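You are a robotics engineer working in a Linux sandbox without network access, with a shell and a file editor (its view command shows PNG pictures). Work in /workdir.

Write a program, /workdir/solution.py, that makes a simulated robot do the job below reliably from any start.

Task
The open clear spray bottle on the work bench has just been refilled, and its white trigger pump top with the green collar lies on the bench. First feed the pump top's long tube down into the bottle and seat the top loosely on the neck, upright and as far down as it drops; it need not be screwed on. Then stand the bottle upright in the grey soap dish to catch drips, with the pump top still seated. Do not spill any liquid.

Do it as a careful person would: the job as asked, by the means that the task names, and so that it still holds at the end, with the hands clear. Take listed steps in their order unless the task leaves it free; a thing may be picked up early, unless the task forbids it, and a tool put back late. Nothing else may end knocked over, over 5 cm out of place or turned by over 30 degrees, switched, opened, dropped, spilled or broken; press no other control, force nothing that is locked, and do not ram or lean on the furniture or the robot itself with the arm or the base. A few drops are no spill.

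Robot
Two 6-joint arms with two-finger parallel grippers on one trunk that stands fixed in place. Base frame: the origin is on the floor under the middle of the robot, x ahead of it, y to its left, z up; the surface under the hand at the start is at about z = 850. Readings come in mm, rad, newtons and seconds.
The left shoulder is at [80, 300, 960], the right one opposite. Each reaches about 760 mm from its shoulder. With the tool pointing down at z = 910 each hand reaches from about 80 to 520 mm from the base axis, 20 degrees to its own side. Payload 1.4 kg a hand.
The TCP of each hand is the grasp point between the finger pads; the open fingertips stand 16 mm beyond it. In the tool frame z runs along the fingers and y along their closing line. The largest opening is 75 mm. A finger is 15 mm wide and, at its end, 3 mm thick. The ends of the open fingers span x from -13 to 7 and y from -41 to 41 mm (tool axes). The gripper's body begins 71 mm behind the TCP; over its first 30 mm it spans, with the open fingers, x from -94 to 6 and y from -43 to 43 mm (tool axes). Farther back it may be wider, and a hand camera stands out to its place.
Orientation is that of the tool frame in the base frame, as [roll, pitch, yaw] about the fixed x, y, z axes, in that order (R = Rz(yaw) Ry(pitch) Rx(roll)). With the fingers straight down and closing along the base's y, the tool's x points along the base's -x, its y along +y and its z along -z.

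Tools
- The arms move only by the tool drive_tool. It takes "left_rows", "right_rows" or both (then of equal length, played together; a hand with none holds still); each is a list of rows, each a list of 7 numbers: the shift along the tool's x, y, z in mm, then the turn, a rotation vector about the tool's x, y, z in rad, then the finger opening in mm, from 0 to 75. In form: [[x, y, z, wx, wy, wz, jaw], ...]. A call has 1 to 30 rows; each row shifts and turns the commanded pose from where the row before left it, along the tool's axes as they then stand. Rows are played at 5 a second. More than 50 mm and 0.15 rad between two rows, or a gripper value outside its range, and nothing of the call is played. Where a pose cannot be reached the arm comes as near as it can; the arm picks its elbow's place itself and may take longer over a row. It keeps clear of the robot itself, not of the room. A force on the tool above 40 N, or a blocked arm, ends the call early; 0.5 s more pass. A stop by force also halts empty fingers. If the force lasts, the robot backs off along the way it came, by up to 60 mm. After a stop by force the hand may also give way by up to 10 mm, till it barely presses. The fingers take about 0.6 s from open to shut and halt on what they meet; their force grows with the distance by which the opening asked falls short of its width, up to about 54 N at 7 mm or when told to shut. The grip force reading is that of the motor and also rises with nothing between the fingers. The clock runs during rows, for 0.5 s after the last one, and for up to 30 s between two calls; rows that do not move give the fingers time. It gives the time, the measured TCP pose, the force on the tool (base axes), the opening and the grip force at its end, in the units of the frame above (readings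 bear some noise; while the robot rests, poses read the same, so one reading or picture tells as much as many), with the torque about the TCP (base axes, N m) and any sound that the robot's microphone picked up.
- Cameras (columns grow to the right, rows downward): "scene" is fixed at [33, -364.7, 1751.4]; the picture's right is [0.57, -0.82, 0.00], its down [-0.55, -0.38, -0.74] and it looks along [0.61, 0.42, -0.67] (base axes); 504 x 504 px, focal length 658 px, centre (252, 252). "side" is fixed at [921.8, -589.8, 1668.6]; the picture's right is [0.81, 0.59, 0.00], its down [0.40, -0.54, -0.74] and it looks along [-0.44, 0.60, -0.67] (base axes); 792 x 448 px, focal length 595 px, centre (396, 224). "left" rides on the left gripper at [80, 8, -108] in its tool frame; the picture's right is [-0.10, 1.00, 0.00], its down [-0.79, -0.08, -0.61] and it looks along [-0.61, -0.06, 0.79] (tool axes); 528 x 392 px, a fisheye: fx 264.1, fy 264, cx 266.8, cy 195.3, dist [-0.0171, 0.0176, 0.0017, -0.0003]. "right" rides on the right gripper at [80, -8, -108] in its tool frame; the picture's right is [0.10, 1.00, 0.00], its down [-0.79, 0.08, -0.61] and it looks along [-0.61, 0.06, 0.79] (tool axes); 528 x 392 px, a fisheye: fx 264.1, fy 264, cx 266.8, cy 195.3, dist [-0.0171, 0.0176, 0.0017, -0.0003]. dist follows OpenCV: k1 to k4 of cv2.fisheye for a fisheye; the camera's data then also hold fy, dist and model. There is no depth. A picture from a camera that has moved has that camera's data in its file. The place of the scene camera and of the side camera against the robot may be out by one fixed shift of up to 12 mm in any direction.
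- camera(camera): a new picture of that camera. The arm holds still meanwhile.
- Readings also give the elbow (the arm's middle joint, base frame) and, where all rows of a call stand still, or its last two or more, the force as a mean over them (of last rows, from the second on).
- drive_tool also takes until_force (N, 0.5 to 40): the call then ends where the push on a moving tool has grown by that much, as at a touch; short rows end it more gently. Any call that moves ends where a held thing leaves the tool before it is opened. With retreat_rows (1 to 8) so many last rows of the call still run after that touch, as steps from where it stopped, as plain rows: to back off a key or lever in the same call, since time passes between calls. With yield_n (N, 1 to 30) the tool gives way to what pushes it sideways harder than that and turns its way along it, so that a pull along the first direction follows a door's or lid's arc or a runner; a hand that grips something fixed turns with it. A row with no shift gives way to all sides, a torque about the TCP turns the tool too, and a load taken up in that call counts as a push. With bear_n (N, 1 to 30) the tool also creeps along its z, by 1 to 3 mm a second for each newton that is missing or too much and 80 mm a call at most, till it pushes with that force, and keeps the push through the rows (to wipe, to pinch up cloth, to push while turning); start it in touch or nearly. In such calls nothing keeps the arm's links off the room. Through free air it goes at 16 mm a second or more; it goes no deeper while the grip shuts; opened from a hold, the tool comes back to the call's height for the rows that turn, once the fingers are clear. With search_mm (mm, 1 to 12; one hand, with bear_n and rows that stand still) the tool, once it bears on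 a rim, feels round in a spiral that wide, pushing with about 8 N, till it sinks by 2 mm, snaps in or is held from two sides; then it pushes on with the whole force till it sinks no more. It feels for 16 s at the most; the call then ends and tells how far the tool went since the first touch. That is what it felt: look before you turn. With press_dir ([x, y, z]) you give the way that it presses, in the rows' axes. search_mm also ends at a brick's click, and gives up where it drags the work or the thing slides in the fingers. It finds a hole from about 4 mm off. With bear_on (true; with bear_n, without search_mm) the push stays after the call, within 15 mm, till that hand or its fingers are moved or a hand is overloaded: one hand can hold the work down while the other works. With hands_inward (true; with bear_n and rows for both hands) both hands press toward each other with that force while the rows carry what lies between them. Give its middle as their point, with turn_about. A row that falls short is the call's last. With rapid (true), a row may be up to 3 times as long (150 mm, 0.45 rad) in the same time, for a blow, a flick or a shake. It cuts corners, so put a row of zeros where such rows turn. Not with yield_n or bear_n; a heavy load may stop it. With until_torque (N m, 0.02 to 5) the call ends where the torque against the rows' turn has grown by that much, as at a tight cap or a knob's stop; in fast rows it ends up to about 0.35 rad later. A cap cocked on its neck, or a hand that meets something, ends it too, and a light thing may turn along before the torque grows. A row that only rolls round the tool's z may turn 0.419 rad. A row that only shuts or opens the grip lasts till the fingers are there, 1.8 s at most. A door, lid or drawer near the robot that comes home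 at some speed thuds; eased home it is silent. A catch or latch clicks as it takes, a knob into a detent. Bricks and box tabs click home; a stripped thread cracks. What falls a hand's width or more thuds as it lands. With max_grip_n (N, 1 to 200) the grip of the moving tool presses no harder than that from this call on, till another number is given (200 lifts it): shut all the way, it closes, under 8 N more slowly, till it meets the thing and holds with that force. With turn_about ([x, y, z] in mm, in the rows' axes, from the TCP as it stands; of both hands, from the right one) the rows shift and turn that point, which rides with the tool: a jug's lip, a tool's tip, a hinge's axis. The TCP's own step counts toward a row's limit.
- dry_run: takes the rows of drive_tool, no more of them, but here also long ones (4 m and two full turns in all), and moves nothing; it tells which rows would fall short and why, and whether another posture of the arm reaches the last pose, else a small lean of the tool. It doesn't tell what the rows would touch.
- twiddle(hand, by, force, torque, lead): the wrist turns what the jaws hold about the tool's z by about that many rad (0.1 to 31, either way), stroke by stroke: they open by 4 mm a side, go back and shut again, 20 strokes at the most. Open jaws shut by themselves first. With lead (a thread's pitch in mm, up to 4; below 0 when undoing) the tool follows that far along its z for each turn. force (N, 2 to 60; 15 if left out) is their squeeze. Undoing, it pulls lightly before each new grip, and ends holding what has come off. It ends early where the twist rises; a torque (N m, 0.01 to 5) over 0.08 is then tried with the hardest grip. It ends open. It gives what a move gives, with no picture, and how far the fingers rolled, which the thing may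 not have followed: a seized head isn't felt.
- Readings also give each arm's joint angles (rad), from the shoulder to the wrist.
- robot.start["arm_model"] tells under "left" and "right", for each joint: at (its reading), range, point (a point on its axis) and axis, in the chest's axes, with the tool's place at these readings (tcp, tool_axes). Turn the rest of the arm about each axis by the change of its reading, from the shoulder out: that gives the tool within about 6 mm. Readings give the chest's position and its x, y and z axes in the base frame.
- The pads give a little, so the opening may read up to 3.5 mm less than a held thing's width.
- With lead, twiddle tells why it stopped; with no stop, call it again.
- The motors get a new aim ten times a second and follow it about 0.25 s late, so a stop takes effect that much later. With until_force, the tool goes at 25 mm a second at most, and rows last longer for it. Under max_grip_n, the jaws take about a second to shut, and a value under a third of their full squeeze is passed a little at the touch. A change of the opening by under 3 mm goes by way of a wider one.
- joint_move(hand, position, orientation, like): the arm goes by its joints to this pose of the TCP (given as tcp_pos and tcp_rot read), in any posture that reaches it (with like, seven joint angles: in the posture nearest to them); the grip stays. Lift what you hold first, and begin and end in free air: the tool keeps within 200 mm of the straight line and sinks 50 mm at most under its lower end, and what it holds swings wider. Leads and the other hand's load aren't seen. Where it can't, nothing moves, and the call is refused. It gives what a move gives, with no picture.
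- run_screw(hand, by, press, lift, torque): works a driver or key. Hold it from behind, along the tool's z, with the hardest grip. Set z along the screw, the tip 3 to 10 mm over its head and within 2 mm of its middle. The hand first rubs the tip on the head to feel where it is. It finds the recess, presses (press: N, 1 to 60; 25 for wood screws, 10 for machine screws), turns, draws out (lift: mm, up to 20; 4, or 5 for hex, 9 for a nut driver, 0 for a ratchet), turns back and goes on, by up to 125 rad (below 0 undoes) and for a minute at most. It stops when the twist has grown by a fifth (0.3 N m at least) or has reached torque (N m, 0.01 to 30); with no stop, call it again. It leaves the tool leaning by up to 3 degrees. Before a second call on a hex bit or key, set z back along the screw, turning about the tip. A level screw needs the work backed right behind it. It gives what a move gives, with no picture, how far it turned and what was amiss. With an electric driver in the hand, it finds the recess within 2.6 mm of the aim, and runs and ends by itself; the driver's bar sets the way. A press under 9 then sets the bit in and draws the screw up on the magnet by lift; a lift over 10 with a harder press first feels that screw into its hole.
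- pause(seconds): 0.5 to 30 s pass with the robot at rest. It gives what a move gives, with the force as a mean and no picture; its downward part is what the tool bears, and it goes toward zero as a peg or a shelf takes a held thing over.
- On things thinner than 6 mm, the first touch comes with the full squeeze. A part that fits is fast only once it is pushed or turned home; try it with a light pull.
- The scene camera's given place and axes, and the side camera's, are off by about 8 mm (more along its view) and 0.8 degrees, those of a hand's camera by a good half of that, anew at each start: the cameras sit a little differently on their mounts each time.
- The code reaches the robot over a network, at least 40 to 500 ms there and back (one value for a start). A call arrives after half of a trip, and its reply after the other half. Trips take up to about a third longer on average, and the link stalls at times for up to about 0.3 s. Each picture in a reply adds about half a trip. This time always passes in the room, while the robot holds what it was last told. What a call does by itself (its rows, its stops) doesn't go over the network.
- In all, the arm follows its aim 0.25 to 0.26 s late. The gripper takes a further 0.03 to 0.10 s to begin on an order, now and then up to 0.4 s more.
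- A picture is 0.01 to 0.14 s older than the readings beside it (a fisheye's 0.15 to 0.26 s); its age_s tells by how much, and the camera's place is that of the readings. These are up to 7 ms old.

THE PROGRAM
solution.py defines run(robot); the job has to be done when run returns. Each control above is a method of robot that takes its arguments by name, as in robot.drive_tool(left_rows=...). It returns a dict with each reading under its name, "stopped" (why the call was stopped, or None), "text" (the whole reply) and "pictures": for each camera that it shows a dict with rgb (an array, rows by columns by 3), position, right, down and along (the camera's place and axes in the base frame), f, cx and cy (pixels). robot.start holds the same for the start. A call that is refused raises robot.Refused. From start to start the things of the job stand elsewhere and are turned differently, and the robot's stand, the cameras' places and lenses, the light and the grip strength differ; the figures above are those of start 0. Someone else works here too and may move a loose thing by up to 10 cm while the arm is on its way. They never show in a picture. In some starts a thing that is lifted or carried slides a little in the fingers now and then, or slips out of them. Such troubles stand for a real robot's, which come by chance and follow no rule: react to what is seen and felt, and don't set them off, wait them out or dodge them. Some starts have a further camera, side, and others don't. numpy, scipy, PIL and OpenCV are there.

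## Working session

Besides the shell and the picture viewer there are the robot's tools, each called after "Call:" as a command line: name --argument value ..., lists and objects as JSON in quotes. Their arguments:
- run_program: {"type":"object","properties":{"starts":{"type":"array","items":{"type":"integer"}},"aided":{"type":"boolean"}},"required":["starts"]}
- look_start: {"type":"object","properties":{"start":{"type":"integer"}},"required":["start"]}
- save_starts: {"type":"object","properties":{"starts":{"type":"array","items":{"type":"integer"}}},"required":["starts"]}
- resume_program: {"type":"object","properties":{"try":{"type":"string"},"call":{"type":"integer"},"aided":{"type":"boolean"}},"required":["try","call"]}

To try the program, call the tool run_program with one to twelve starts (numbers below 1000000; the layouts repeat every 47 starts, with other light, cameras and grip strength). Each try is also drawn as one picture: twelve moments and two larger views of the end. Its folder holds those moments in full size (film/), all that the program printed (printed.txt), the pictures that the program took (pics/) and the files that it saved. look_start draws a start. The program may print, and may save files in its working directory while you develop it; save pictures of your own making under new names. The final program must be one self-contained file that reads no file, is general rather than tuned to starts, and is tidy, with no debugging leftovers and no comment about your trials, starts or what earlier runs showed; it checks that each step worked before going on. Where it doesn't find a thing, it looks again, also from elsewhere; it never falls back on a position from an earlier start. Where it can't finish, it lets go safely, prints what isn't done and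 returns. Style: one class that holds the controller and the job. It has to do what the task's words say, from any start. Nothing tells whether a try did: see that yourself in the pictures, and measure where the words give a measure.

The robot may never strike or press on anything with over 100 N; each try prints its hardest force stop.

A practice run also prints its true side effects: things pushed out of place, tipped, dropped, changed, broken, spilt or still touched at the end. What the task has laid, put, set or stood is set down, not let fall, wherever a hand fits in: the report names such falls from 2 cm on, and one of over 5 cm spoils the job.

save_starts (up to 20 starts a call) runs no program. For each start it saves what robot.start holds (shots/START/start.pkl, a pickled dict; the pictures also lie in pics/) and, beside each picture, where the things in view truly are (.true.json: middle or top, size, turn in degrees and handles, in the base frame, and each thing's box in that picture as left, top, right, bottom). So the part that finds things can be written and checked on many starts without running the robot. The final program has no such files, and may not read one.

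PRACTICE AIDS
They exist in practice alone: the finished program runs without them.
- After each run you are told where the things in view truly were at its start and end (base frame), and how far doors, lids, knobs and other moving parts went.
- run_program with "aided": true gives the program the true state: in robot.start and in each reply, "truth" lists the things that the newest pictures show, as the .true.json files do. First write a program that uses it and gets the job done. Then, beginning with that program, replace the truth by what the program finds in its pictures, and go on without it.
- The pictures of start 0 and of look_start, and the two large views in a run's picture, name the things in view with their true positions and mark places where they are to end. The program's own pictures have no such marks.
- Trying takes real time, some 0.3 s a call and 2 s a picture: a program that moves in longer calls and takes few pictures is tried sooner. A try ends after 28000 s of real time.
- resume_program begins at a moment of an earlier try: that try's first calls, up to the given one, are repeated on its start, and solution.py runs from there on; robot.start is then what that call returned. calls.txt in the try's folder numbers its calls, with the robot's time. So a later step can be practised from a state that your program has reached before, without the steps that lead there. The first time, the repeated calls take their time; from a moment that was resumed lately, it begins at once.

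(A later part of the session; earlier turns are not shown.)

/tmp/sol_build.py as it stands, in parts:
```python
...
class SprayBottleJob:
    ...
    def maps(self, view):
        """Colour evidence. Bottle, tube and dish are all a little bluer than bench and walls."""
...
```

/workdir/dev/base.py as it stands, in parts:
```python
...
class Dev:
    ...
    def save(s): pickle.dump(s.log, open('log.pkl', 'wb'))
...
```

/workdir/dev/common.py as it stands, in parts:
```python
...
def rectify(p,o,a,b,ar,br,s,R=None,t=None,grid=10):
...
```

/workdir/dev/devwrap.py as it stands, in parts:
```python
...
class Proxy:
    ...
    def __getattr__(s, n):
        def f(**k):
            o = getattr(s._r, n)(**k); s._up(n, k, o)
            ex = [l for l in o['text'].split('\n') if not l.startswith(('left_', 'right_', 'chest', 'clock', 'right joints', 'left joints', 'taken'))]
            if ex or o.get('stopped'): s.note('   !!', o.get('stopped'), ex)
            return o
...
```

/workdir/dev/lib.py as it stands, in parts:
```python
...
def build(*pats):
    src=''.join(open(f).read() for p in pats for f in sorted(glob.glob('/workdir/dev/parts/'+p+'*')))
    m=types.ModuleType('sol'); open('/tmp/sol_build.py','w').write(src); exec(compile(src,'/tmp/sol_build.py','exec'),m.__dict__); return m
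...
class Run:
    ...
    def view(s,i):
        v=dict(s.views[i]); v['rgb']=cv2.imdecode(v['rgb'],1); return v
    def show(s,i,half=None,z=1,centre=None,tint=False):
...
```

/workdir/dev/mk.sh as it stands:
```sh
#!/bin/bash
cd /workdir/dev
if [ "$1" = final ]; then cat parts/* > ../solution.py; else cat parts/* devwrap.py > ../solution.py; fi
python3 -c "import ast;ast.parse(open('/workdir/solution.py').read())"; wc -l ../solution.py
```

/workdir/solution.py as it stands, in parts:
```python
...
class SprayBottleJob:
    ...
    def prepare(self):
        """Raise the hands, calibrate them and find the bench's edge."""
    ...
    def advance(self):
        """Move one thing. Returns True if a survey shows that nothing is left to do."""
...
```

```bash
cd /workdir/runs; cat 009_start88/dbg.txt | cut -c1-120 | grep -v "stops so far" | grep -v rest | tail -52; cat 008_start0/dbg.txt | grep -v "stops so far" | cut -c1-220 | head -70
```

```text
42 locate bottle True [ 530.9 -137.9  848.1] err -0.1 0.1 -1.9 / -0 q 0.74 0.78 0.78 0.78
42 locate dish True [584.6 107.4 849. ] err -2.4 -0.6 -1.0 / -1 q 0.35 0.63 0.89 0.89
42 locate_top True [ 447.3 -271.3  897.7] err -1.0 0.8 -0.4 / 0 0 -3 depth -1.0 q 0.81 0.81
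42 map_clutter (np.float64(265.0), 196)
48 ('grip', 180, 0) t 55.9 gap 44.1 57.6 tcp z 180.3 bz 0.0 tilt 0 in tool [61.3  1.2 -6.6]
49 bear t 57.4 gap 44.1 56.9 tcp z 181.3 bz 0.0 tilt 0 in tool [62.3  0.9 -7. ]
50 lift t 58.6 gap 44.1 56.7 tcp z 194.1 bz 13.0 tilt 0 in tool [62.1  1.  -7.8]
54 move t 62.2 gap 44.1 57.0 tcp z 194.6 bz 13.0 tilt 1 in tool [62.6 -0.5 -6.5]
55 move t 63.4 gap 44.1 56.7 tcp z 198.3 bz 17.0 tilt 0 in tool [62.3 -0.3 -7.3]
56 move t 64.5 gap 44.1 57.4 tcp z 196.9 bz 15.0 tilt 0 in tool [62.9 -0.8 -7.6]
57 move t 65.7 gap 44.1 57.1 tcp z 196.5 bz 15.0 tilt 0 in tool [62.5  0.7 -7.5]
58 move t 66.9 gap 44.1 57.2 tcp z 196.2 bz 15.0 tilt 0 in tool [62.2  0.8 -8.1]
59 move t 68.1 gap 44.1 57.2 tcp z 189.4 bz 8.0 tilt 1 in tool [62.5  1.3 -7.9]
60 down t 69.9 gap 44.1 57.2 tcp z 181.2 bz 0.0 tilt 1 in tool [62.1  1.1 -7.1]
61 bear0 t 71.3 gap 44.1 56.7 tcp z 180.6 bz 0.0 tilt 1 in tool [61.4  0.3 -7.3]
62 open t 72.4 gap 75.0 0.0 tcp z 180.7 bz 0.0 tilt 0 in tool [61.6  0.  -6.4]
66 ('grip', 171, -10) t 79.3 gap 44.3 56.8 tcp z 169.5 bz 0.0 tilt 0 in tool [ 48.9  -0.9 -14.1]
67 bear t 81.1 gap 44.3 56.9 tcp z 170.1 bz 0.0 tilt 0 in tool [ 49.4  -0.8 -14.3]
68 lift t 82.2 gap 43.9 55.2 tcp z 188.8 bz 18.0 tilt 1 in tool [ 50.   -0.3 -14.9]
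72 move t 85.8 gap 43.9 55.2 tcp z 191.3 bz 19.0 tilt 1 in tool [ 51.1  -0.4 -16.5]
73 move t 87.0 gap 43.9 54.9 tcp z 187.6 bz 15.0 tilt 1 in tool [ 51.5   0.2 -16.6]
74 move t 88.1 gap 43.9 55.5 tcp z 187.5 bz 15.0 tilt 1 in tool [ 51.5  -0.  -16.1]
75 move t 89.3 gap 43.9 55.3 tcp z 188.0 bz 16.0 tilt 1 in tool [ 50.8   1.4 -16.9]
76 move t 90.5 gap 43.9 54.5 tcp z 187.8 bz 16.0 tilt 1 in tool [ 50.7   1.7 -16.3]
77 move t 91.7 gap 43.9 54.4 tcp z 188.5 bz 17.0 tilt 1 in tool [ 50.3   2.8 -17.2]
78 down t 93.8 gap 43.9 54.8 tcp z 171.8 bz 0.0 tilt 1 in tool [ 50.4   1.8 -17.1]
79 bear0 t 95.2 gap 43.9 55.1 tcp z 171.2 bz 0.0 tilt 0 in tool [ 49.9   0.6 -16.7]
80 open t 96.4 gap 75.0 0.0 tcp z 171.2 bz 0.0 tilt 0 in tool [ 50.    1.6 -16.3]
85 ('grip', 185, 10) t 105.1 gap 43.7 56.7 tcp z 185.4 bz 0.0 tilt 1 in tool [66.7  1.1  4.1]
86 bear t 106.7 gap 43.7 56.7 tcp z 186.2 bz 1.0 tilt 1 in tool [66.4  0.2  4.3]
87 lift t 107.9 gap 43.7 56.5 tcp z 198.2 bz 12.0 tilt 1 in tool [67.5  1.4  4.2]
91 move t 111.4 gap 43.7 56.8 tcp z 199.6 bz 14.0 tilt 1 in tool [66.9 -1.1  4.2]
92 move t 112.6 gap 43.7 56.8 tcp z 202.7 bz 17.0 tilt 1 in tool [67.  -1.5  3.6]
93 move t 114.3 gap 42.5 57.1 tcp z 202.9 bz 17.0 tilt 2 in tool [67.7 -0.6  1. ]
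94 move t 115.5 gap 42.5 57.7 tcp z 199.5 bz 13.0 tilt 1 in tool [68.5  2.2  0.6]
95 move t 116.7 gap 42.0 54.3 tcp z 198.7 bz 12.0 tilt 2 in tool [68.8  1.3 -0.3]
96 move t 117.8 gap 42.0 54.1 tcp z 197.7 bz 11.0 tilt 2 in tool [68.8  1.2 -0.4]
97 down t 119.8 gap 42.0 54.7 tcp z 187.2 bz 1.0 tilt 3 in tool [68.1  2.  -0.5]
98 bear0 t 121.0 gap 42.0 54.6 tcp z 187.0 bz 1.0 tilt 3 in tool [67.7  1.5  0.6]
99 open t 122.2 gap 75.0 0.0 tcp z 186.9 bz 0.0 tilt 0 in tool [67.7  0.4  6.7]
105 ('grip', 177, -10) t 132.0 gap 43.0 56.5 tcp z 176.3 bz 0.0 tilt 0 in tool [ 55.5  -0.6 -15.8]
106 bear t 133.6 gap 43.0 57.3 tcp z 177.0 bz 0.0 tilt 0 in tool [ 56.1  -0.2 -15.9]
107 lift t 134.7 gap 43.0 56.6 tcp z 194.4 bz 17.0 tilt 1 in tool [ 56.5   1.3 -15.5]
111 move t 138.3 gap 43.0 56.9 tcp z 191.2 bz 14.0 tilt 1 in tool [ 56.3  -0.4 -16.2]
112 move t 139.4 gap 43.0 57.1 tcp z 198.0 bz 21.0 tilt 1 in tool [ 56.2  -0.9 -15. ]
113 move t 140.6 gap 43.0 57.3 tcp z 197.5 bz 20.0 tilt 1 in tool [ 56.6  -0.8 -15.6]
114 move t 141.8 gap 43.0 57.1 tcp z 195.5 bz 18.0 tilt 1 in tool [ 56.6   0.5 -15.7]
115 move t 143.0 gap 43.0 57.3 tcp z 192.5 bz 15.0 tilt 1 in tool [ 56.5   0.9 -16.3]
116 move t 144.2 gap 43.0 56.5 tcp z 190.4 bz 13.0 tilt 0 in tool [ 56.5   1.1 -16.2]
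117 down t 146.0 gap 43.0 57.4 tcp z 177.3 bz 0.0 tilt 1 in tool [ 56.3   0.1 -16.2]
118 bear0 t 147.4 gap 43.0 56.7 tcp z 176.4 bz 0.0 tilt 1 in tool [ 55.5  -0.3 -15.9]
119 open t 148.5 gap 75.0 0.0 tcp z 176.4 bz 0.0 tilt 0 in tool [ 55.8  -0.6 -14. ]
31 calibrate (np.int64(1828), {'left': array([-0.1,  0.1,  0.1,  3. , -0.3,  2.3]), 'right': array([-0. ,  0. ,  0. ,  0.4,  0.1,  0.7])})
42 locate bottle True [ 733.5 -157.1  848.5] err -1.5 1.9 -1.5 / 5 q 0.82 0.83 0.83 0.81
42 locate dish True [734.3   2.4 848.9] err -0.7 0.4 -1.1 / -3 q 0.74 0.41 0.55 0.76
42 locate_top True [ 512.6 -282.2  896.3] err 1.2 0.9 -1.8 / -0 0 -3 depth -1.0 q 0.82 0.82
42 map_clutter (np.float64(360.0), 165)
42 plan_feeding right [16. 12. 13.]
46 confirm top err 0.3 -0.4 -0.7 / 0 0 -5 moved 2.7 q 0.80 0.80
50 confirm top err 0.2 -1.5 -0.2 / -0 1 -7 moved 2.5 q 0.80 0.79
54 settle [ 0.6  0.3 -2.2] 0.2
56 confirm top err 0.3 -1.7 -0.3 / -0 1 -8 moved 0.6 q 0.76 0.76
60 pick top right gap 31.3 [ -0.3  -0.  -10.8] [ -0.6   7.9 -12.1] err 0.1 -1.7 -0.3 / -1 1 -8
62 lift 110 err 0.8 -0.7 0.4 / -1 1 -8
64 check_hold [  0.4  -0.3 -11. ] [ -0.4   7.8 -12.8] err 0.2 0.1 0.3 / -0 0 -9 q 0.70
64 plan_feeding right [ 0. 12. 13.]
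70 confirm bottle err -1.7 1.6 -1.3 / -0 moved 0.7 q 0.71 0.70
70 check_hold [ -0.1   0.1 -12.4] [ -0.3   7.  -17.9] err 0.1 -0.2 0.1 / 0 -0 -13 q 0.56 0.56 0.46 0.42 0.45 0.30 0.37 0.29 0.35 0.35 0.31 0.39 0.37
74 confirm bottle err -0.9 1.0 -1.0 / -3 moved 2.6 q 0.72 0.70
74 check_hold [ -1.   -0.  -11.8] [ -0.5   9.3 -18.7] err 2.0 -2.6 1.5 / 1 0 -14 q 0.53 0.54 0.45 0.43 0.44 0.31 0.39 0.32 0.34 0.32 0.35 0.36 0.30
78 settle [-1.1 -0.6  3.7] 0.4
80 confirm bottle err -1.0 1.1 -0.9 / -5 moved 0.6 q 0.68 0.69
80 check_hold [ -1.5  -0.  -11.7] [ -0.3   9.1 -18.6] err 2.2 -2.7 1.3 / 1 0 -14 q 0.53 0.54 0.45 0.41 0.42 0.32 0.35 0.33 0.36 0.37 0.34 0.35 0.37
84 confirm bottle err -1.3 1.4 -0.9 / -6 moved 1.2 q 0.69 0.69
84 check_hold [ -1.2   0.3 -11.7] [ -0.5   9.3 -18. ] err 1.9 -0.9 0.8 / 0 0 -13 q 0.56 0.56 0.57 0.42 0.44 0.32 0.34 0.31 0.30 0.31 0.34 0.35 0.36
87 confirm bottle err -1.2 1.4 -0.8 / -7 moved 0.4 q 0.67 0.68
87 check_hold [ -0.4   0.2 -11.7] [ -0.6  10.8 -17.8] err 1.8 0.8 0.5 / 0 2 -13 q 0.58 0.57 0.52 0.51 0.48 0.32 0.49 0.34 0.29 0.31 0.34 0.32 0.32
91 check_hold [ -0.9   0.4 -13.4] [  2.5  11.7 -14.5] err -0.3 0.8 0.9 / 3 3 -9 q 0.61 0.59 0.56 0.57 0.53 0.44 0.36 0.44 0.38 0.45 0.31 0.46 0.27
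96 collar_offset [ 0.9 -0.5  0. ] TRUE bottle [ 735. -159.  850.] tilt 0 top-b [ -0.2   0.8 252.6] tilt 4 q 0.61 0.74 0.62 0.53
100 collar_offset [ 1.1 -1.   0. ] TRUE bottle [ 735. -159.  850.] tilt 0 top-b [ -0.4   1.6 252.2] tilt 4 q 0.62 0.78 0.60 0.50
104 settle [ 0.5 -0.2  0.6] 0.2
106 collar_offset [-0.2 -0.5  0. ] TRUE bottle [ 735. -159.  850.] tilt 0 top-b [  0.6   1.6 252.6] tilt 4 q 0.68 0.78 0.60 0.49
107 seat_collar 219.9 TRUE bottle [ 738. -161.  849.] tilt 2 top-b [ -2.4   4.  234.9] tilt 2
110 release TRUE bottle [ 741. -164.  850.] tilt 0 top-b [  0.9  -0.4 233. ] tilt 0
110 advance False t=156.1
121 locate bottle True [ 740.  -162.2  848.4] err -1.0 1.8 -1.6 / 2 q 0.85
121 locate dish True [734.7   2.8 848.1] err -0.3 0.8 -1.9 / -3 q 0.78
125 locate_top True [ 740.4 -162.8 1083.2] err -1.4 1.6 0.2 / -0 1 -1 depth 220.2 q 0.64 0.62 0.62 0.61 0.60 0.58 0.69 0.70 0.63 0.62 0.60 0.60 0.60 0.60
125 map_clutter (np.float64(360.0), 168)
129 confirm bottle err 0.8 0.0 -0.6 / 2 moved 4.4 q 0.73 0.72
132 confirm bottle err 1.3 -1.2 0.0 / -0 moved 3.0 q 0.71 0.68
136 confirm bottle err 1.9 -2.1 0.5 / -0 moved 2.0 q 0.66 0.65
137 pick bottle right gap 44.0 [167.7  -1.5 -35.3] [ 7.8  7.5 95.6] err 0.9 -3.1 0.5 / -0
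139 confirm dish err 0.3 2.3 -1.8 / -0 moved 2.3 q 0.67 0.66
144 settle [-1.5  0.1 20.9] 2.6
144 lift 15.0 err 8.2 1.4 40.3 / -9
146 carry_bottle err 13.2 37.5 87.8 / 11 TRUE bottle [731. -27. 846.] tilt 10 top-b [ -0.5  30.3 265.4] tilt 5 in dish [-62.8  49.8  -4. ] 177
148 confirm!FAILED dish err 9.3 -48.7 -1.8 / 11 moved 5.8 q 0.25
148 advance!FAILED FAILED t=220.8
148 recover False
154 locate dish True [728.3  52.6 850. ] err 2.3 -0.4 0.0 / -3 q 0.32 0.42 0.43 0.53 0.46 0.48 0.42 0.46 0.68
156 confirm dish err 2.1 0.7 0.0 / 0 moved 2.0 q 0.72 0.69
157 lift 42.0 err 19.6 39.3 110.6 / 10
158 carry_bottle err 8.6 26.0 92.7 / -47 TRUE bottle [741.  18. 846.] tilt 12 top-b [-10.4  21.6 269.3] tilt 6 in dish [-59.2  30.8  -4. ] -140
160 confirm!FAILED dish err 6.1 -28.3 0.0 / -2 moved 12.4 q 0.43
160 advance!FAILED FAILED t=237.1
162 lift 42.0 err 17.5 29.2 117.1 / -46
164 carry_bottle err 2.9 17.5 78.2 / -59 TRUE bottle [524.  -4. 847.] tilt 10 top-b [-26.   -1.4 255.5] tilt 1
166 settle!FAILED [-1.4 -4.  62.9] 11.3
166 lower!FAILED 80.9 TRUE bottle [524.  -3. 847.] tilt 9 top-b [-26.8  -1.  260.9] tilt 2
166 recover!FAILED True
172 locate dish True [725.7  81.4 849.7] err 3.7 -5.6 -0.3 / 1 q 0.76
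174 lift 15.0 err 3.1 17.7 85.0 / -59
175 carry_bottle err -0.0 18.2 77.2 / -61 TRUE bottle [524.  -1. 847.] tilt 9 top-b [-25.5  -0.6 255.4] tilt 1
176 settle!FAILED [-1.3 -2.6 63.4] 11.2
176 lower!FAILED 81.4 TRUE bottle [524.  -1. 847.] tilt 9 top-b [-26.6  -1.2 261.4] tilt 2
176 advance!FAILED FAILED t=276.9
178 lift 15.0 err 2.2 16.6 84.8 / -62
179 carry_bottle err -0.3 16.6 76.9 / -63 TRUE bottle [523.   1. 847.] tilt 9 top-b [-25.2  -2.7 255.6] tilt 2
181 settle!FAILED [-2.7 -2.  64.2] 11.9
181 lower!FAILED 82.5 TRUE bottle [523.   1. 847.] tilt 9 top-b [-27.   -3.4 262.1] tilt 3
181 recover!FAILED True
```

```bash
cd /workdir/dev; python3 - <<'E'
s=open('devwrap.py').read()
s=s.replace("'left joints', 'taken'))]","'left joints', 'taken')) and 'stops so far' not in l]")
open('devwrap.py','w').write(s)
E
cat > e6.py <<'E'
def experiment(j):
    j.prepare(); j.advance()
E
./mk.sh; cat e6.py >> ../solution.py
```

```text
1353 ../solution.py
```

Call:
run_program --starts '[41,88,7,17]' --aided true

```text
start 41: the program ran to its end; ended at 177 s after 157 calls; force stops 0; side effects: none; picture: runs/010_start41/film.png
truly, at the start (base frame, mm): spray head middle [449.0, -194.0, 883.0], turned -91.0 degrees; spray bottle middle [531.0, -138.0, 969.0], turned -69.0 degrees; soap dish middle [587.0, 108.0, 862.0], turned -78.0 degrees; trigger middle [448.0, -287.0, 868.0], turned to -0.0 degrees (shut 0.0, open 19.0); spray nozzle middle [448.0, -321.0, 859.0], turned to 90.0 degrees (shut 0.0, open 90.0); left bench drawer middle [471.0, 307.0, 712.0], slid to 0.0 (shut 0.0, open 340.0); scouring sponge middle [600.0, 350.0, 865.0]; middle bench drawer middle [471.0, -220.0, 712.0], slid to 0.0 (shut 0.0, open 340.0); bar of soap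 middle [760.0, 310.0, 865.0], turned -75.0 degrees; nail brush middle [760.0, 450.0, 867.0], turned -70.0 degrees; measuring jug middle [690.0, -510.0, 922.0], turned -120.0 degrees
truly, at the end (base frame, mm): spray head middle [537.0, -136.0, 1019.0], turned 18.0 degrees; spray bottle middle [534.0, -138.0, 969.0], turned -67.0 degrees; soap dish middle [587.0, 108.0, 862.0], turned -78.0 degrees; trigger middle [564.0, -130.0, 1110.0], turned to -0.0 degrees (shut 0.0, open 19.0); spray nozzle middle [576.0, -127.0, 1142.0], turned to 90.0 degrees (shut 0.0, open 90.0); middle bench drawer middle [471.0, -220.0, 712.0], slid to 0.0 (shut 0.0, open 340.0); vial cap middle [820.0, -150.0, 904.0], turned -90.0 degrees; funnel middle [800.0, 70.0, 912.0], turned -90.0 degrees; oil vial middle [820.0, -150.0, 879.0], turned -90.0 degrees; measuring jug middle [690.0, -510.0, 922.0], turned -120.0 degrees
truly, parts that move: trigger turns from 0 (shut) to 19 (open) degrees: -0 at the start, -0 to -0 on the way, -0 at the end; spray nozzle turns from 0 (shut) to 90 (open) degrees: 90 at the start, 90 to 90 on the way, 90 at the end; left bench drawer slides from 0 (shut) to 340 (open) mm: 0 at the start, 0 to 0 on the way, 0 at the end; middle bench drawer slides from 0 (shut) to 340 (open) mm: 0 at the start, 0 to 0 on the way, 0 at the end; utility room light switch turns from -7 (shut) to 7 (open) degrees: 7 at the start, 7 to 7 on the way, 7 at the end; shower gel bottle flip lid turns from 0 (shut) to 150 (open) degrees: -0 at the start, -0 to -0 on the way, -0 at the end; junior shampoo bottle flip lid turns from 0 (shut) to 150 (open) degrees: -0 at the start, -0 to -0 on the way, -0 at the end

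start 88: the program ran to its end; ended at 166 s after 150 calls; force stops 0; side effects: none; picture: runs/010_start88/film.png
truly, at the start (base frame, mm): spray head middle [449.0, -194.0, 883.0], turned -91.0 degrees; spray bottle middle [531.0, -138.0, 969.0], turned -69.0 degrees; soap dish middle [587.0, 108.0, 862.0], turned -78.0 degrees; trigger middle [448.0, -287.0, 868.0], turned to -0.0 degrees (shut 0.0, open 19.0); spray nozzle middle [448.0, -321.0, 859.0], turned to 90.0 degrees (shut 0.0, open 90.0); left bench drawer middle [471.0, 307.0, 712.0], slid to 0.0 (shut 0.0, open 340.0); scouring sponge middle [600.0, 350.0, 865.0]; middle bench drawer middle [471.0, -220.0, 712.0], slid to 0.0 (shut 0.0, open 340.0); bar of soap middle [760.0, 310.0, 865.0], turned -75.0 degrees; nail brush middle [760.0, 450.0, 867.0], turned -70.0 degrees; measuring jug middle [690.0, -510.0, 922.0], turned -120.0 degrees
truly, at the end (base frame, mm): spray head middle [530.0, -126.0, 1018.0], turned -22.0 degrees; spray bottle middle [535.0, -138.0, 969.0], turned -64.0 degrees; soap dish middle [587.0, 108.0, 862.0], turned -78.0 degrees; trigger middle [567.0, -155.0, 1101.0], turned to -0.0 degrees (shut 0.0, open 19.0); spray nozzle middle [583.0, -166.0, 1129.0], turned to 90.0 degrees (shut 0.0, open 90.0); vial cap middle [820.0, -150.0, 904.0], turned -90.0 degrees; funnel middle [800.0, 70.0, 912.0], turned -90.0 degrees; middle bench drawer middle [471.0, -220.0, 712.0], slid to 0.0 (shut 0.0, open 340.0); oil vial middle [820.0, -150.0, 879.0], turned -90.0 degrees
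truly, parts that move: trigger turns from 0 (shut) to 19 (open) degrees: -0 at the start, -0 to -0 on the way, -0 at the end; spray nozzle turns from 0 (shut) to 90 (open) degrees: 90 at the start, 90 to 90 on the way, 90 at the end; left bench drawer slides from 0 (shut) to 340 (open) mm: 0 at the start, 0 to 0 on the way, 0 at the end; middle bench drawer slides from 0 (shut) to 340 (open) mm: 0 at the start, 0 to 0 on the way, 0 at the end; utility room light switch turns from -7 (shut) to 7 (open) degrees: 7 at the start, 7 to 7 on the way, 7 at the end; shower gel bottle flip lid turns from 0 (shut) to 150 (open) degrees: -0 at the start, -0 to -0 on the way, -0 at the end

start 7: the program ran to its end; ended at 167 s after 130 calls; force stops 0; side effects: none; picture: runs/010_start7/film.png
truly, at the start (base frame, mm): spray head middle [549.0, -163.0, 883.0], turned -91.0 degrees; spray bottle middle [699.0, -133.0, 969.0], turned 120.0 degrees; soap dish middle [661.0, 36.0, 862.0], turned 8.0 degrees; spray nozzle middle [548.0, -290.0, 859.0], turned to 90.0 degrees (shut 0.0, open 90.0); trigger middle [548.0, -256.0, 868.0], turned to -0.0 degrees (shut 0.0, open 19.0); left bench drawer middle [571.0, 357.0, 712.0], slid to 0.0 (shut 0.0, open 340.0); middle bench drawer middle [571.0, -170.0, 712.0], slid to 0.0 (shut 0.0, open 340.0); scouring sponge middle [700.0, 400.0, 865.0]; measuring jug middle [790.0, -478.0, 922.0], turned -120.0 degrees
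truly, at the end (base frame, mm): spray head middle [704.0, -137.0, 1003.0], turned 19.0 degrees; spray bottle middle [704.0, -137.0, 969.0], turned 121.0 degrees; soap dish middle [661.0, 36.0, 862.0], turned 8.0 degrees; trigger middle [736.0, -126.0, 1093.0], turned to -0.0 degrees (shut 0.0, open 19.0); spray nozzle middle [749.0, -121.0, 1124.0], turned to 90.0 degrees (shut 0.0, open 90.0); vial cap middle [920.0, -100.0, 904.0], turned -90.0 degrees; oil vial middle [920.0, -100.0, 879.0], turned -90.0 degrees; middle bench drawer middle [571.0, -170.0, 712.0], slid to 0.0 (shut 0.0, open 340.0); measuring jug middle [790.0, -478.0, 922.0], turned -120.0 degrees; funnel middle [900.0, 120.0, 912.0], turned -90.0 degrees; plastic tumbler middle [970.0, -338.0, 896.0], turned -90.0 degrees
truly, parts that move: spray nozzle turns from 0 (shut) to 90 (open) degrees: 90 at the start, 90 to 90 on the way, 90 at the end; trigger turns from 0 (shut) to 19 (open) degrees: -0 at the start, -0 to -0 on the way, -0 at the end; left bench drawer slides from 0 (shut) to 340 (open) mm: 0 at the start, 0 to 0 on the way, 0 at the end; middle bench drawer slides from 0 (shut) to 340 (open) mm: 0 at the start, 0 to 0 on the way, 0 at the end; utility room light switch turns from -7 (shut) to 7 (open) degrees: 7 at the start, 7 to 7 on the way, 7 at the end; bathroom light switch turns from -7 (shut) to 7 (open) degrees: 7 at the start, 7 to 7 on the way, 7 at the end; shower gel bottle flip lid turns from 0 (shut) to 150 (open) degrees: -0 at the start, -0 to -0 on the way, -0 at the end

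start 17: the program ran to its end; ended at 278 s after 176 calls; force stops 0; side effects: none; picture: runs/010_start17/film.png
truly, at the start (base frame, mm): spray head middle [510.0, -155.0, 883.0], turned -91.0 degrees; spray bottle middle [723.0, -72.0, 969.0], turned 42.0 degrees; soap dish middle [713.0, 130.0, 862.0], turned 155.0 degrees; spray nozzle middle [509.0, -282.0, 859.0], turned to 90.0 degrees (shut 0.0, open 90.0); trigger middle [509.0, -248.0, 868.0], turned to -0.0 degrees (shut 0.0, open 19.0); left bench drawer middle [571.0, 307.0, 712.0], slid to 0.0 (shut 0.0, open 340.0); middle bench drawer middle [571.0, -220.0, 712.0], slid to 0.0 (shut 0.0, open 340.0); scouring sponge middle [700.0, 350.0, 865.0]; measuring jug middle [751.0, -470.0, 922.0], turned -120.0 degrees
truly, at the end (base frame, mm): spray head middle [718.0, -74.0, 1019.0], turned 12.0 degrees; spray bottle middle [723.0, -72.0, 969.0], turned 42.0 degrees; soap dish middle [713.0, 130.0, 862.0], turned 155.0 degrees; trigger middle [750.0, -67.0, 1108.0], turned to -0.0 degrees (shut 0.0, open 19.0); spray nozzle middle [764.0, -63.0, 1140.0], turned to 90.0 degrees (shut 0.0, open 90.0); vial cap middle [920.0, -150.0, 904.0], turned -90.0 degrees; funnel middle [900.0, 70.0, 912.0], turned -90.0 degrees; oil vial middle [920.0, -150.0, 879.0], turned -90.0 degrees; scouring sponge middle [700.0, 350.0, 865.0]; middle bench drawer middle [571.0, -220.0, 712.0], slid to 0.0 (shut 0.0, open 340.0); plastic tumbler middle [931.0, -330.0, 896.0], turned -90.0 degrees; measuring jug middle [751.0, -470.0, 922.0], turned -120.0 degrees; bar of soap middle [860.0, 310.0, 865.0], turned -75.0 degrees
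truly, parts that move: spray nozzle turns from 0 (shut) to 90 (open) degrees: 90 at the start, 90 to 90 on the way, 90 at the end; trigger turns from 0 (shut) to 19 (open) degrees: -0 at the start, -0 to -0 on the way, -0 at the end; left bench drawer slides from 0 (shut) to 340 (open) mm: 0 at the start, 0 to 0 on the way, 0 at the end; middle bench drawer slides from 0 (shut) to 340 (open) mm: 0 at the start, 0 to 0 on the way, 0 at the end; utility room light switch turns from -7 (shut) to 7 (open) degrees: 7 at the start, 7 to 7 on the way, 7 at the end; bathroom light switch turns from -7 (shut) to 7 (open) degrees: 7 at the start, 7 to 7 on the way, 7 at the end; shower gel bottle flip lid turns from 0 (shut) to 150 (open) degrees: -0 at the start, -0 to -0 on the way, -0 at the end; junior shampoo bottle flip lid turns from 0 (shut) to 150 (open) degrees: -0 at the start, -0 to -0 on the way, -0 at the end
```

```bash
cd /workdir/runs; for s in 41 88 17; do echo == $s; grep -E "collar_offset|seat_collar|check_hold|!!|FAILED" 010_start$s/dbg.txt | sed 's/TRUE bottle//; s/collar_offset//' | cut -c1-130 | tail -n +6 | head -22; done
```

```text
== 41
84 check_hold [ 0.8 -0.1 -8.2] [ -0.2   1.3 -13.8] err 4.1 -2.0 0.1 / 0 1 -2 q 0.68
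88 check_hold [ 0.7  0.2 -8.4] [ -0.2   1.5 -13.7] err 4.1 -1.0 -0.2 / -0 1 -2 q 0.68
91  [0.8 2.8 0. ]  [ 531. -138.  850.] tilt 0 top-b [ -1.4  -4.  254.7] tilt 1 q 0.44 0.81 0.57 0.71
97  [-0.2 -0.6  0. ]  [ 531. -138.  850.] tilt 0 top-b [ -0.6  -1.4 253.5] tilt 1 q 0.56 0.74 0.63 0.67
104  [0.6 1.  0. ]  [ 532. -138.  850.] tilt 0 top-b [ -1.5  -2.4 257.5] tilt 1 q 0.59 0.71 0.56 0.76
110  [-0.5  0.1  0. ]  [ 532. -138.  850.] tilt 0 top-b [ -0.8  -2.1 252.7] tilt 1 q 0.42 0.73 0.64 0.69
117  [0.5 0.5 0. ]  [ 532. -138.  850.] tilt 0 top-b [ -0.8  -2.4 254.7] tilt 1 q 0.52 0.80 0.56 0.69
123  [ 0.9 -0.4  0. ]  [ 534. -138.  850.] tilt 0 top-b [ -2.8  -1.4 254.9] tilt 0 q 0.57 0.82 0.56 0.67
129  [0.7 0.3 0. ]  [ 534. -138.  850.] tilt 0 top-b [ -2.8  -2.1 253.7] tilt 1 q 0.49 0.80 0.57 0.71
136  [-0.1  0.5  0. ]  [ 534. -138.  850.] tilt 0 top-b [ -1.6  -3.1 255.8] tilt 1 q 0.55 0.79 0.52 0.73
141  [ 0.7 -0.8  0. ]  [ 534. -138.  850.] tilt 0 top-b [ -2.4  -1.4 254.4] tilt 0 q 0.58 0.81 0.57 0.68
147  [ 1.4 -0.3  0. ]  [ 534. -138.  850.] tilt 0 top-b [ -2.9  -1.7 251.2] tilt 0 q 0.58 0.65 0.55 0.69
153  [-0.  -0.8  0. ]  [ 534. -138.  850.] tilt 0 top-b [ -1.7  -0.9 253.8] tilt 1 q 0.55 0.71 0.57 0.68
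154 seat_collar 206.3  [ 535. -138.  850.] tilt 0 top-b [ -2.2  -1.3 249. ] tilt 4
== 88
81 check_hold [  1.5   0.8 -10.3] [ -0.2   1.3 -13.7] ? q 0.67
85 check_hold [  1.1   1.  -11. ] [-0.4  2.9 -9.7] err 3.3 0.4 -0.5 / -1 3 3 q 0.66
89  [0.2 4.  0. ]  [ 531. -138.  850.] tilt 0 top-b [ -0.1  -7.7 254.9] tilt 3 q 0.67 0.70 0.61 0.69
95  [-1.   0.2  0. ]  [ 531. -138.  850.] tilt 0 top-b [  1.2  -2.2 255.7] tilt 3 q 0.65 0.77 0.60 0.63
101  [-0.7  0.6  0. ]  [ 531. -138.  850.] tilt 0 top-b [  1.   -2.9 256.5] tilt 3 q 0.69 0.82 0.61 0.64
105  [-0.4 -0.4  0. ]  [ 531. -138.  850.] tilt 0 top-b [  0.7  -2.2 254.6] tilt 3 q 0.72 0.75 0.64 0.61
111  [ 0.8 -0.1  0. ]  [ 532. -138.  850.] tilt 0 top-b [ -0.8  -2.  255.7] tilt 1 q 0.65 0.80 0.61 0.64
117  [-0.3 -0.4  0. ]  [ 532. -138.  850.] tilt 0 top-b [ -0.6  -1.6 253.5] tilt 1 q 0.68 0.72 0.63 0.64
122  [ 0.1 -0.   0. ]  [ 532. -138.  850.] tilt 0 top-b [ -0.8  -1.2 256.8] tilt 1 q 0.63 0.79 0.62 0.66
129  [0.2 0.3 0. ]  [ 533. -138.  850.] tilt 0 top-b [ -1.7  -2.2 258.9] tilt 1 q 0.68 0.75 0.57 0.68
134  [1.5 0.6 0. ]  [ 534. -138.  850.] tilt 0 top-b [ -3.1  -2.5 255. ] tilt 0 q 0.69 0.76 0.62 0.65
140  [0.  0.6 0. ]  [ 534. -138.  850.] tilt 0 top-b [ -1.5  -2.3 252.2] tilt 0 q 0.63 0.68 0.67 0.63
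146  [0.4 0.2 0. ]  [ 534. -138.  850.] tilt 0 top-b [ -1.4  -2.  254.8] tilt 0 q 0.68 0.77 0.63 0.65
147 seat_collar 205.8  [ 535. -137.  850.] tilt 0 top-b [ -2.   -2.6 248.6] tilt 5
== 17
89 check_hold [  0.7  -0.1 -14.4] [ -0.2  11.6 -12.1] err 0.6 -2.5 -0.2 / 0 0 -5 q 0.65
94 check_hold [  0.6   0.3 -13.4] [  1.2  10.8 -12.2] err 1.0 -1.0 0.6 / 2 -1 -5 q 0.58 0.60 0.56 0.52 0.49 0.37 0.35 0.40 0.38 0.
99  [1.1 0.5 0. ]  [723. -72. 850.] tilt 0 top-b [ -1.8  -0.8 253.8] tilt 2 q 0.64 0.72 0.64 0.56
102  [-0.2  0.   0. ]  [723. -72. 850.] tilt 0 top-b [ -0.5  -0.6 252.9] tilt 2 q 0.62 0.64 0.64 0.60
109  [-1.4 -0.3  0. ]  [723. -72. 850.] tilt 0 top-b [  0.2  -0.8 250.6] tilt 2 q 0.56 0.63 0.62 0.50
114  [1.  0.7 0. ]  [723. -72. 850.] tilt 0 top-b [ -1.3  -1.3 252.7] tilt 2 q 0.60 0.60 0.63 0.60
120  [-0.4 -0.3  0. ]  [723. -72. 850.] tilt 0 top-b [  0.   -0.8 255.5] tilt 2 q 0.64 0.75 0.63 0.57
127  [-0.9 -0.5  0. ]  [723. -72. 850.] tilt 0 top-b [ -0.3  -1.1 249.8] tilt 2 q 0.68 0.69 0.60 0.53
133  [ 0.9 -0.5  0. ]  [723. -72. 850.] tilt 0 top-b [ -1.5  -0.3 254.6] tilt 2 q 0.62 0.75 0.63 0.57
139  [0.8 0.6 0. ]  [723. -72. 850.] tilt 0 top-b [ -1.1  -1.6 251.8] tilt 2 q 0.61 0.58 0.62 0.59
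145  [-0.7 -0.2  0. ]  [723. -72. 850.] tilt 0 top-b [  0.   -1.  253.5] tilt 2 q 0.59 0.70 0.63 0.59
152  [-0.1 -0.6  0. ]  [723. -72. 850.] tilt 0 top-b [ -1.8  -1.1 250.9] tilt 5 q 0.59 0.60 0.59 0.56
159  [ 0.2 -0.1  0. ]  [723. -72. 850.] tilt 0 top-b [ -1.6  -1.1 252.3] tilt 4 q 0.66 0.67 0.62 0.57
166  [-1.5 -0.8  0. ]  [723. -72. 850.] tilt 0 top-b [ -0.6  -0.8 250.3] tilt 4 q 0.67 0.58 0.60 0.46
172  [0.6 0.1 0. ]  [723. -72. 850.] tilt 0 top-b [ -2.6  -1.8 251.3] tilt 4 q 0.61 0.70 0.60 0.59
173 seat_collar 204.7  [723. -72. 850.] tilt 0 top-b [ -5.1  -1.2 249.4] tilt 2
```

```bash
cd /workdir/dev; cat common.py | head -60; cat > t19.py <<'E'
from lib import *
S=build('1','2','3','4')
ims=[]
for n,ii in (('010_start41',(109,110)),('010_start88',(145,146)),('010_start17',(119,120))):
    R=Run(S,n); row=[]
    for i in ii:
        v=R.view(i); c=v['true']['bottle'][:3,3]+[0,0,238]; d=np.linalg.norm(c-v['pose'][:3,3]); half=45*264/d
        row.append(cv2.resize(R.show(i,half,int(round(230/half)),c),(460,460)))
    ims.append(np.vstack(row))
Image.fromarray(np.hstack(ims)).save('/tmp/a.png')
E
python3 t19.py
```

```text
import pickle, json, glob, os, numpy as np, cv2
def starts(): return sorted(int(os.path.basename(p)) for p in glob.glob('/workdir/shots/*') if os.path.exists(p+'/start.pkl'))
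def load(s): return pickle.load(open(f'/workdir/shots/{s}/start.pkl','rb'))
def truth(s,cam='scene'): return {t['name']:t for t in json.load(open(f'/workdir/shots/{s}/pics/000_{cam}.true.json'))['things']}
def sheet(ims,n,path):
    h=max(i.shape[0] for i in ims); w=max(i.shape[1] for i in ims)
    rows=(len(ims)+n-1)//n
    o=np.zeros((rows*h,n*w,3),np.uint8)
    for k,i in enumerate(ims):
        if i.ndim==2: i=np.dstack([i]*3)
        o[k//n*h:k//n*h+i.shape[0],k%n*w:k%n*w+i.shape[1]]=i
    cv2.imwrite(path,o[...,::-1])
def runlog(name):
    p=glob.glob(f'/workdir/runs/{name}*/log.pkl'); return pickle.load(open(sorted(p)[-1],'rb'))
def pics(log): return [(i,c,p) for i,(n,k,o) in enumerate(log) for c,p in o.get('pictures',{}).items()]
def label(im,t):
    im=np.ascontiguousarray(im).copy(); cv2.putText(im,str(t),(5,20),0,0.6,(255,255,0),2); return im
from scipy.spatial.transform import Rotation as Rot
from scipy.optimize import least_squares
def camR(p): 
    return Rot.from_matrix(np.array([p['right'],p['down'],p['along']]).T).as_matrix()
def proj(p,X,R=None,t=None):
    R=camR(p) if R is None else R; t=p['position'] if t is None else t
    c=(np.asarray(X,float)-t)@R
    if 'dist' in p:
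        r=np.hypot(c[...,0],c[...,1])+1e-9; th=np.arctan2(r,c[...,2]); k=p['dist']
        d=th*(1+k[0]*th**2+k[1]*th**4+k[2]*th**6+k[3]*th**8)/r
    else: d=1/c[...,2]
    return np.stack([p['cx']+p['f']*d*c[...,0],p['cy']+p.get('fy',p['f'])*d*c[...,1]],-1)
def rectify(p,o,a,b,ar,br,s,R=None,t=None,grid=10):
    A,B=np.meshgrid(np.arange(ar[0],ar[1],1/s),np.arange(br[1],br[0],-1/s))
    u=proj(p,np.asarray(o)+A[...,None]*np.asarray(a)+B[...,None]*np.asarray(b),R,t).astype(np.float32)
    im=cv2.remap(p['rgb'],u[...,0],u[...,1],cv2.INTER_CUBIC)
    if grid:
        for x in range(int(np.ceil(ar[0]/grid))*grid,ar[1],grid):
            cv2.putText(im,str(x),(int((x-ar[0])*s)-8,10),0,0.3,(255,0,0))
            for y in range(int(np.ceil(br[0]/grid))*grid,br[1],grid):
                cv2.circle(im,(int((x-ar[0])*s),int((br[1]-y)*s)),1,(255,0,0),-1)
        for y in range(int(np.ceil(br[0]/grid))*grid,br[1],grid): cv2.putText(im,str(y),(0,int((br[1]-y)*s)+3),0,0.3,(255,0,0))
    return im
def fk(m,q,full=False):
    R=np.eye(3); t=np.zeros(3); ax=[];pt=[]
    for j in (0,1,3,4,5,6):
        a=np.array(m['axis'][j]); a/=np.linalg.norm(a); p=np.array(m['point'][j])+[0,0,960]
        ax.append(R@a); pt.append(R@p+t)
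        Rj=Rot.from_rotvec(a*(q[j]-m['at'][j])).as_matrix()
        t=t+R@(p-Rj@p); R=R@Rj
    P=R@(np.array(m['tcp'])+[0,0,960])+t; RR=R@np.array(m['tool_axes']).T
    return (P,RR,np.array(ax),np.array(pt)) if full else (P,RR)
def toppose(t):
    x = np.array(t['spray nozzle']['axis']); y = np.array(t['trigger']['axis'])
    loc=np.array([[0,0,0],[40.6,0,120.3],[29.9,0,112.2],[47.6,0,120.3]])
    w=np.array([t['spray head']['centre'],t['spray nozzle']['pivot'],t['trigger']['pivot'],t['spray nozzle']['centre']])
    R=Rot.align_vectors(np.vstack([w-w.mean(0),100*x,100*y]),np.vstack([loc-loc.mean(0),[100,0,0],[0,100,0]]))[0].as_matrix()
    return w.mean(0)+R@([-4,0,83]-loc.mean(0)),R
def tcp(o,h): return np.array(o[h+'_tcp_pos']),Rot.from_euler('xyz',o[h+'_tcp_rot']).as_matrix()
np.set_printoptions(suppress=True,linewidth=200,precision=2)Traceback (most recent call last):
  File "/workdir/dev/t19.py", line 10, in <module>
    Image.fromarray(np.hstack(ims)).save('/tmp/a.png')
    ^^^^^
NameError: name 'Image' is not defined
```

View /tmp/a.png

```text
The path /tmp/a.png does not exist. Please provide a valid path.
```

```bash
cd /workdir/dev; echo "from PIL import Image" >> common.py; python3 t19.py
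```

```text
(no output)
```

View /tmp/a.png

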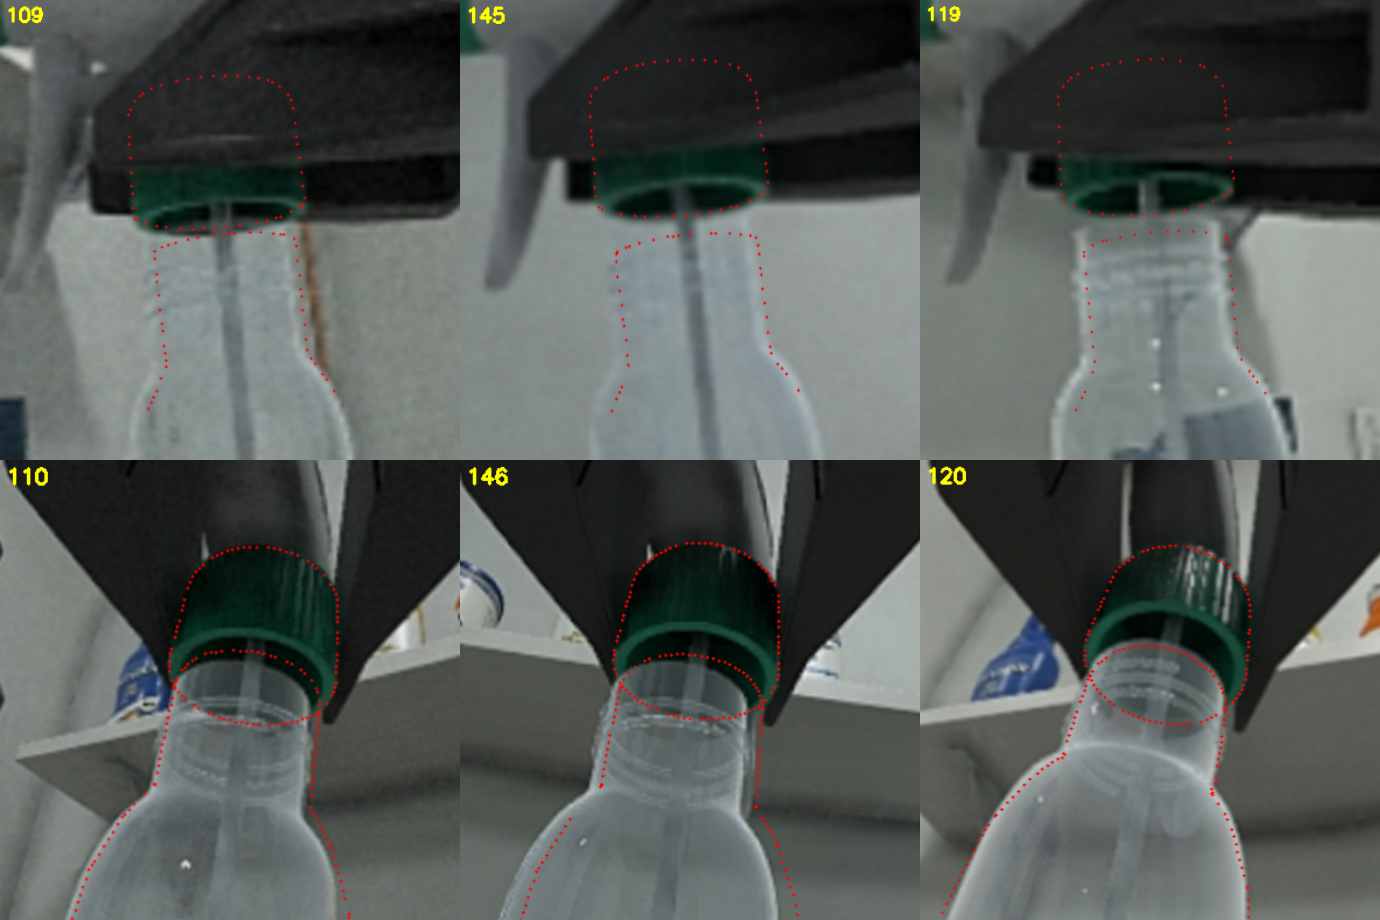

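```bash
cd /workdir/dev; cat > t19.py <<'E'
from lib import *
S=build('1','2','3','4')
ims=[]
for n,ii in (('010_start41',(109,110)),('010_start88',(145,146)),('010_start17',(119,120))):
    R=Run(S,n)
    for i in ii:
        v=R.view(i); B=R.state['where']['bottle']; c=B[:3,3]; s=np.cross(c-v['pose'][:3,3],[0,0,1]); s/=np.linalg.norm(s)
        m=R.j.maps(v); row=[]
        g=np.log(v['rgb'].mean(2)+20.)
        for a in (np.clip(128+(g-np.median(g))*300,0,255),np.clip(80+m['tint']*1500,0,255)):
            row.append(rectify({**v,'rgb':np.dstack([np.uint8(a)]*3)},c,s,[0,0,1],(-32,32),(150,255),4,v['pose'][:3,:3],v['pose'][:3,3],10))
        ims.append(np.vstack(row))
Image.fromarray(np.hstack(ims)).save('/tmp/a.png')
E
python3 t19.py
```

```text
(no output)
```

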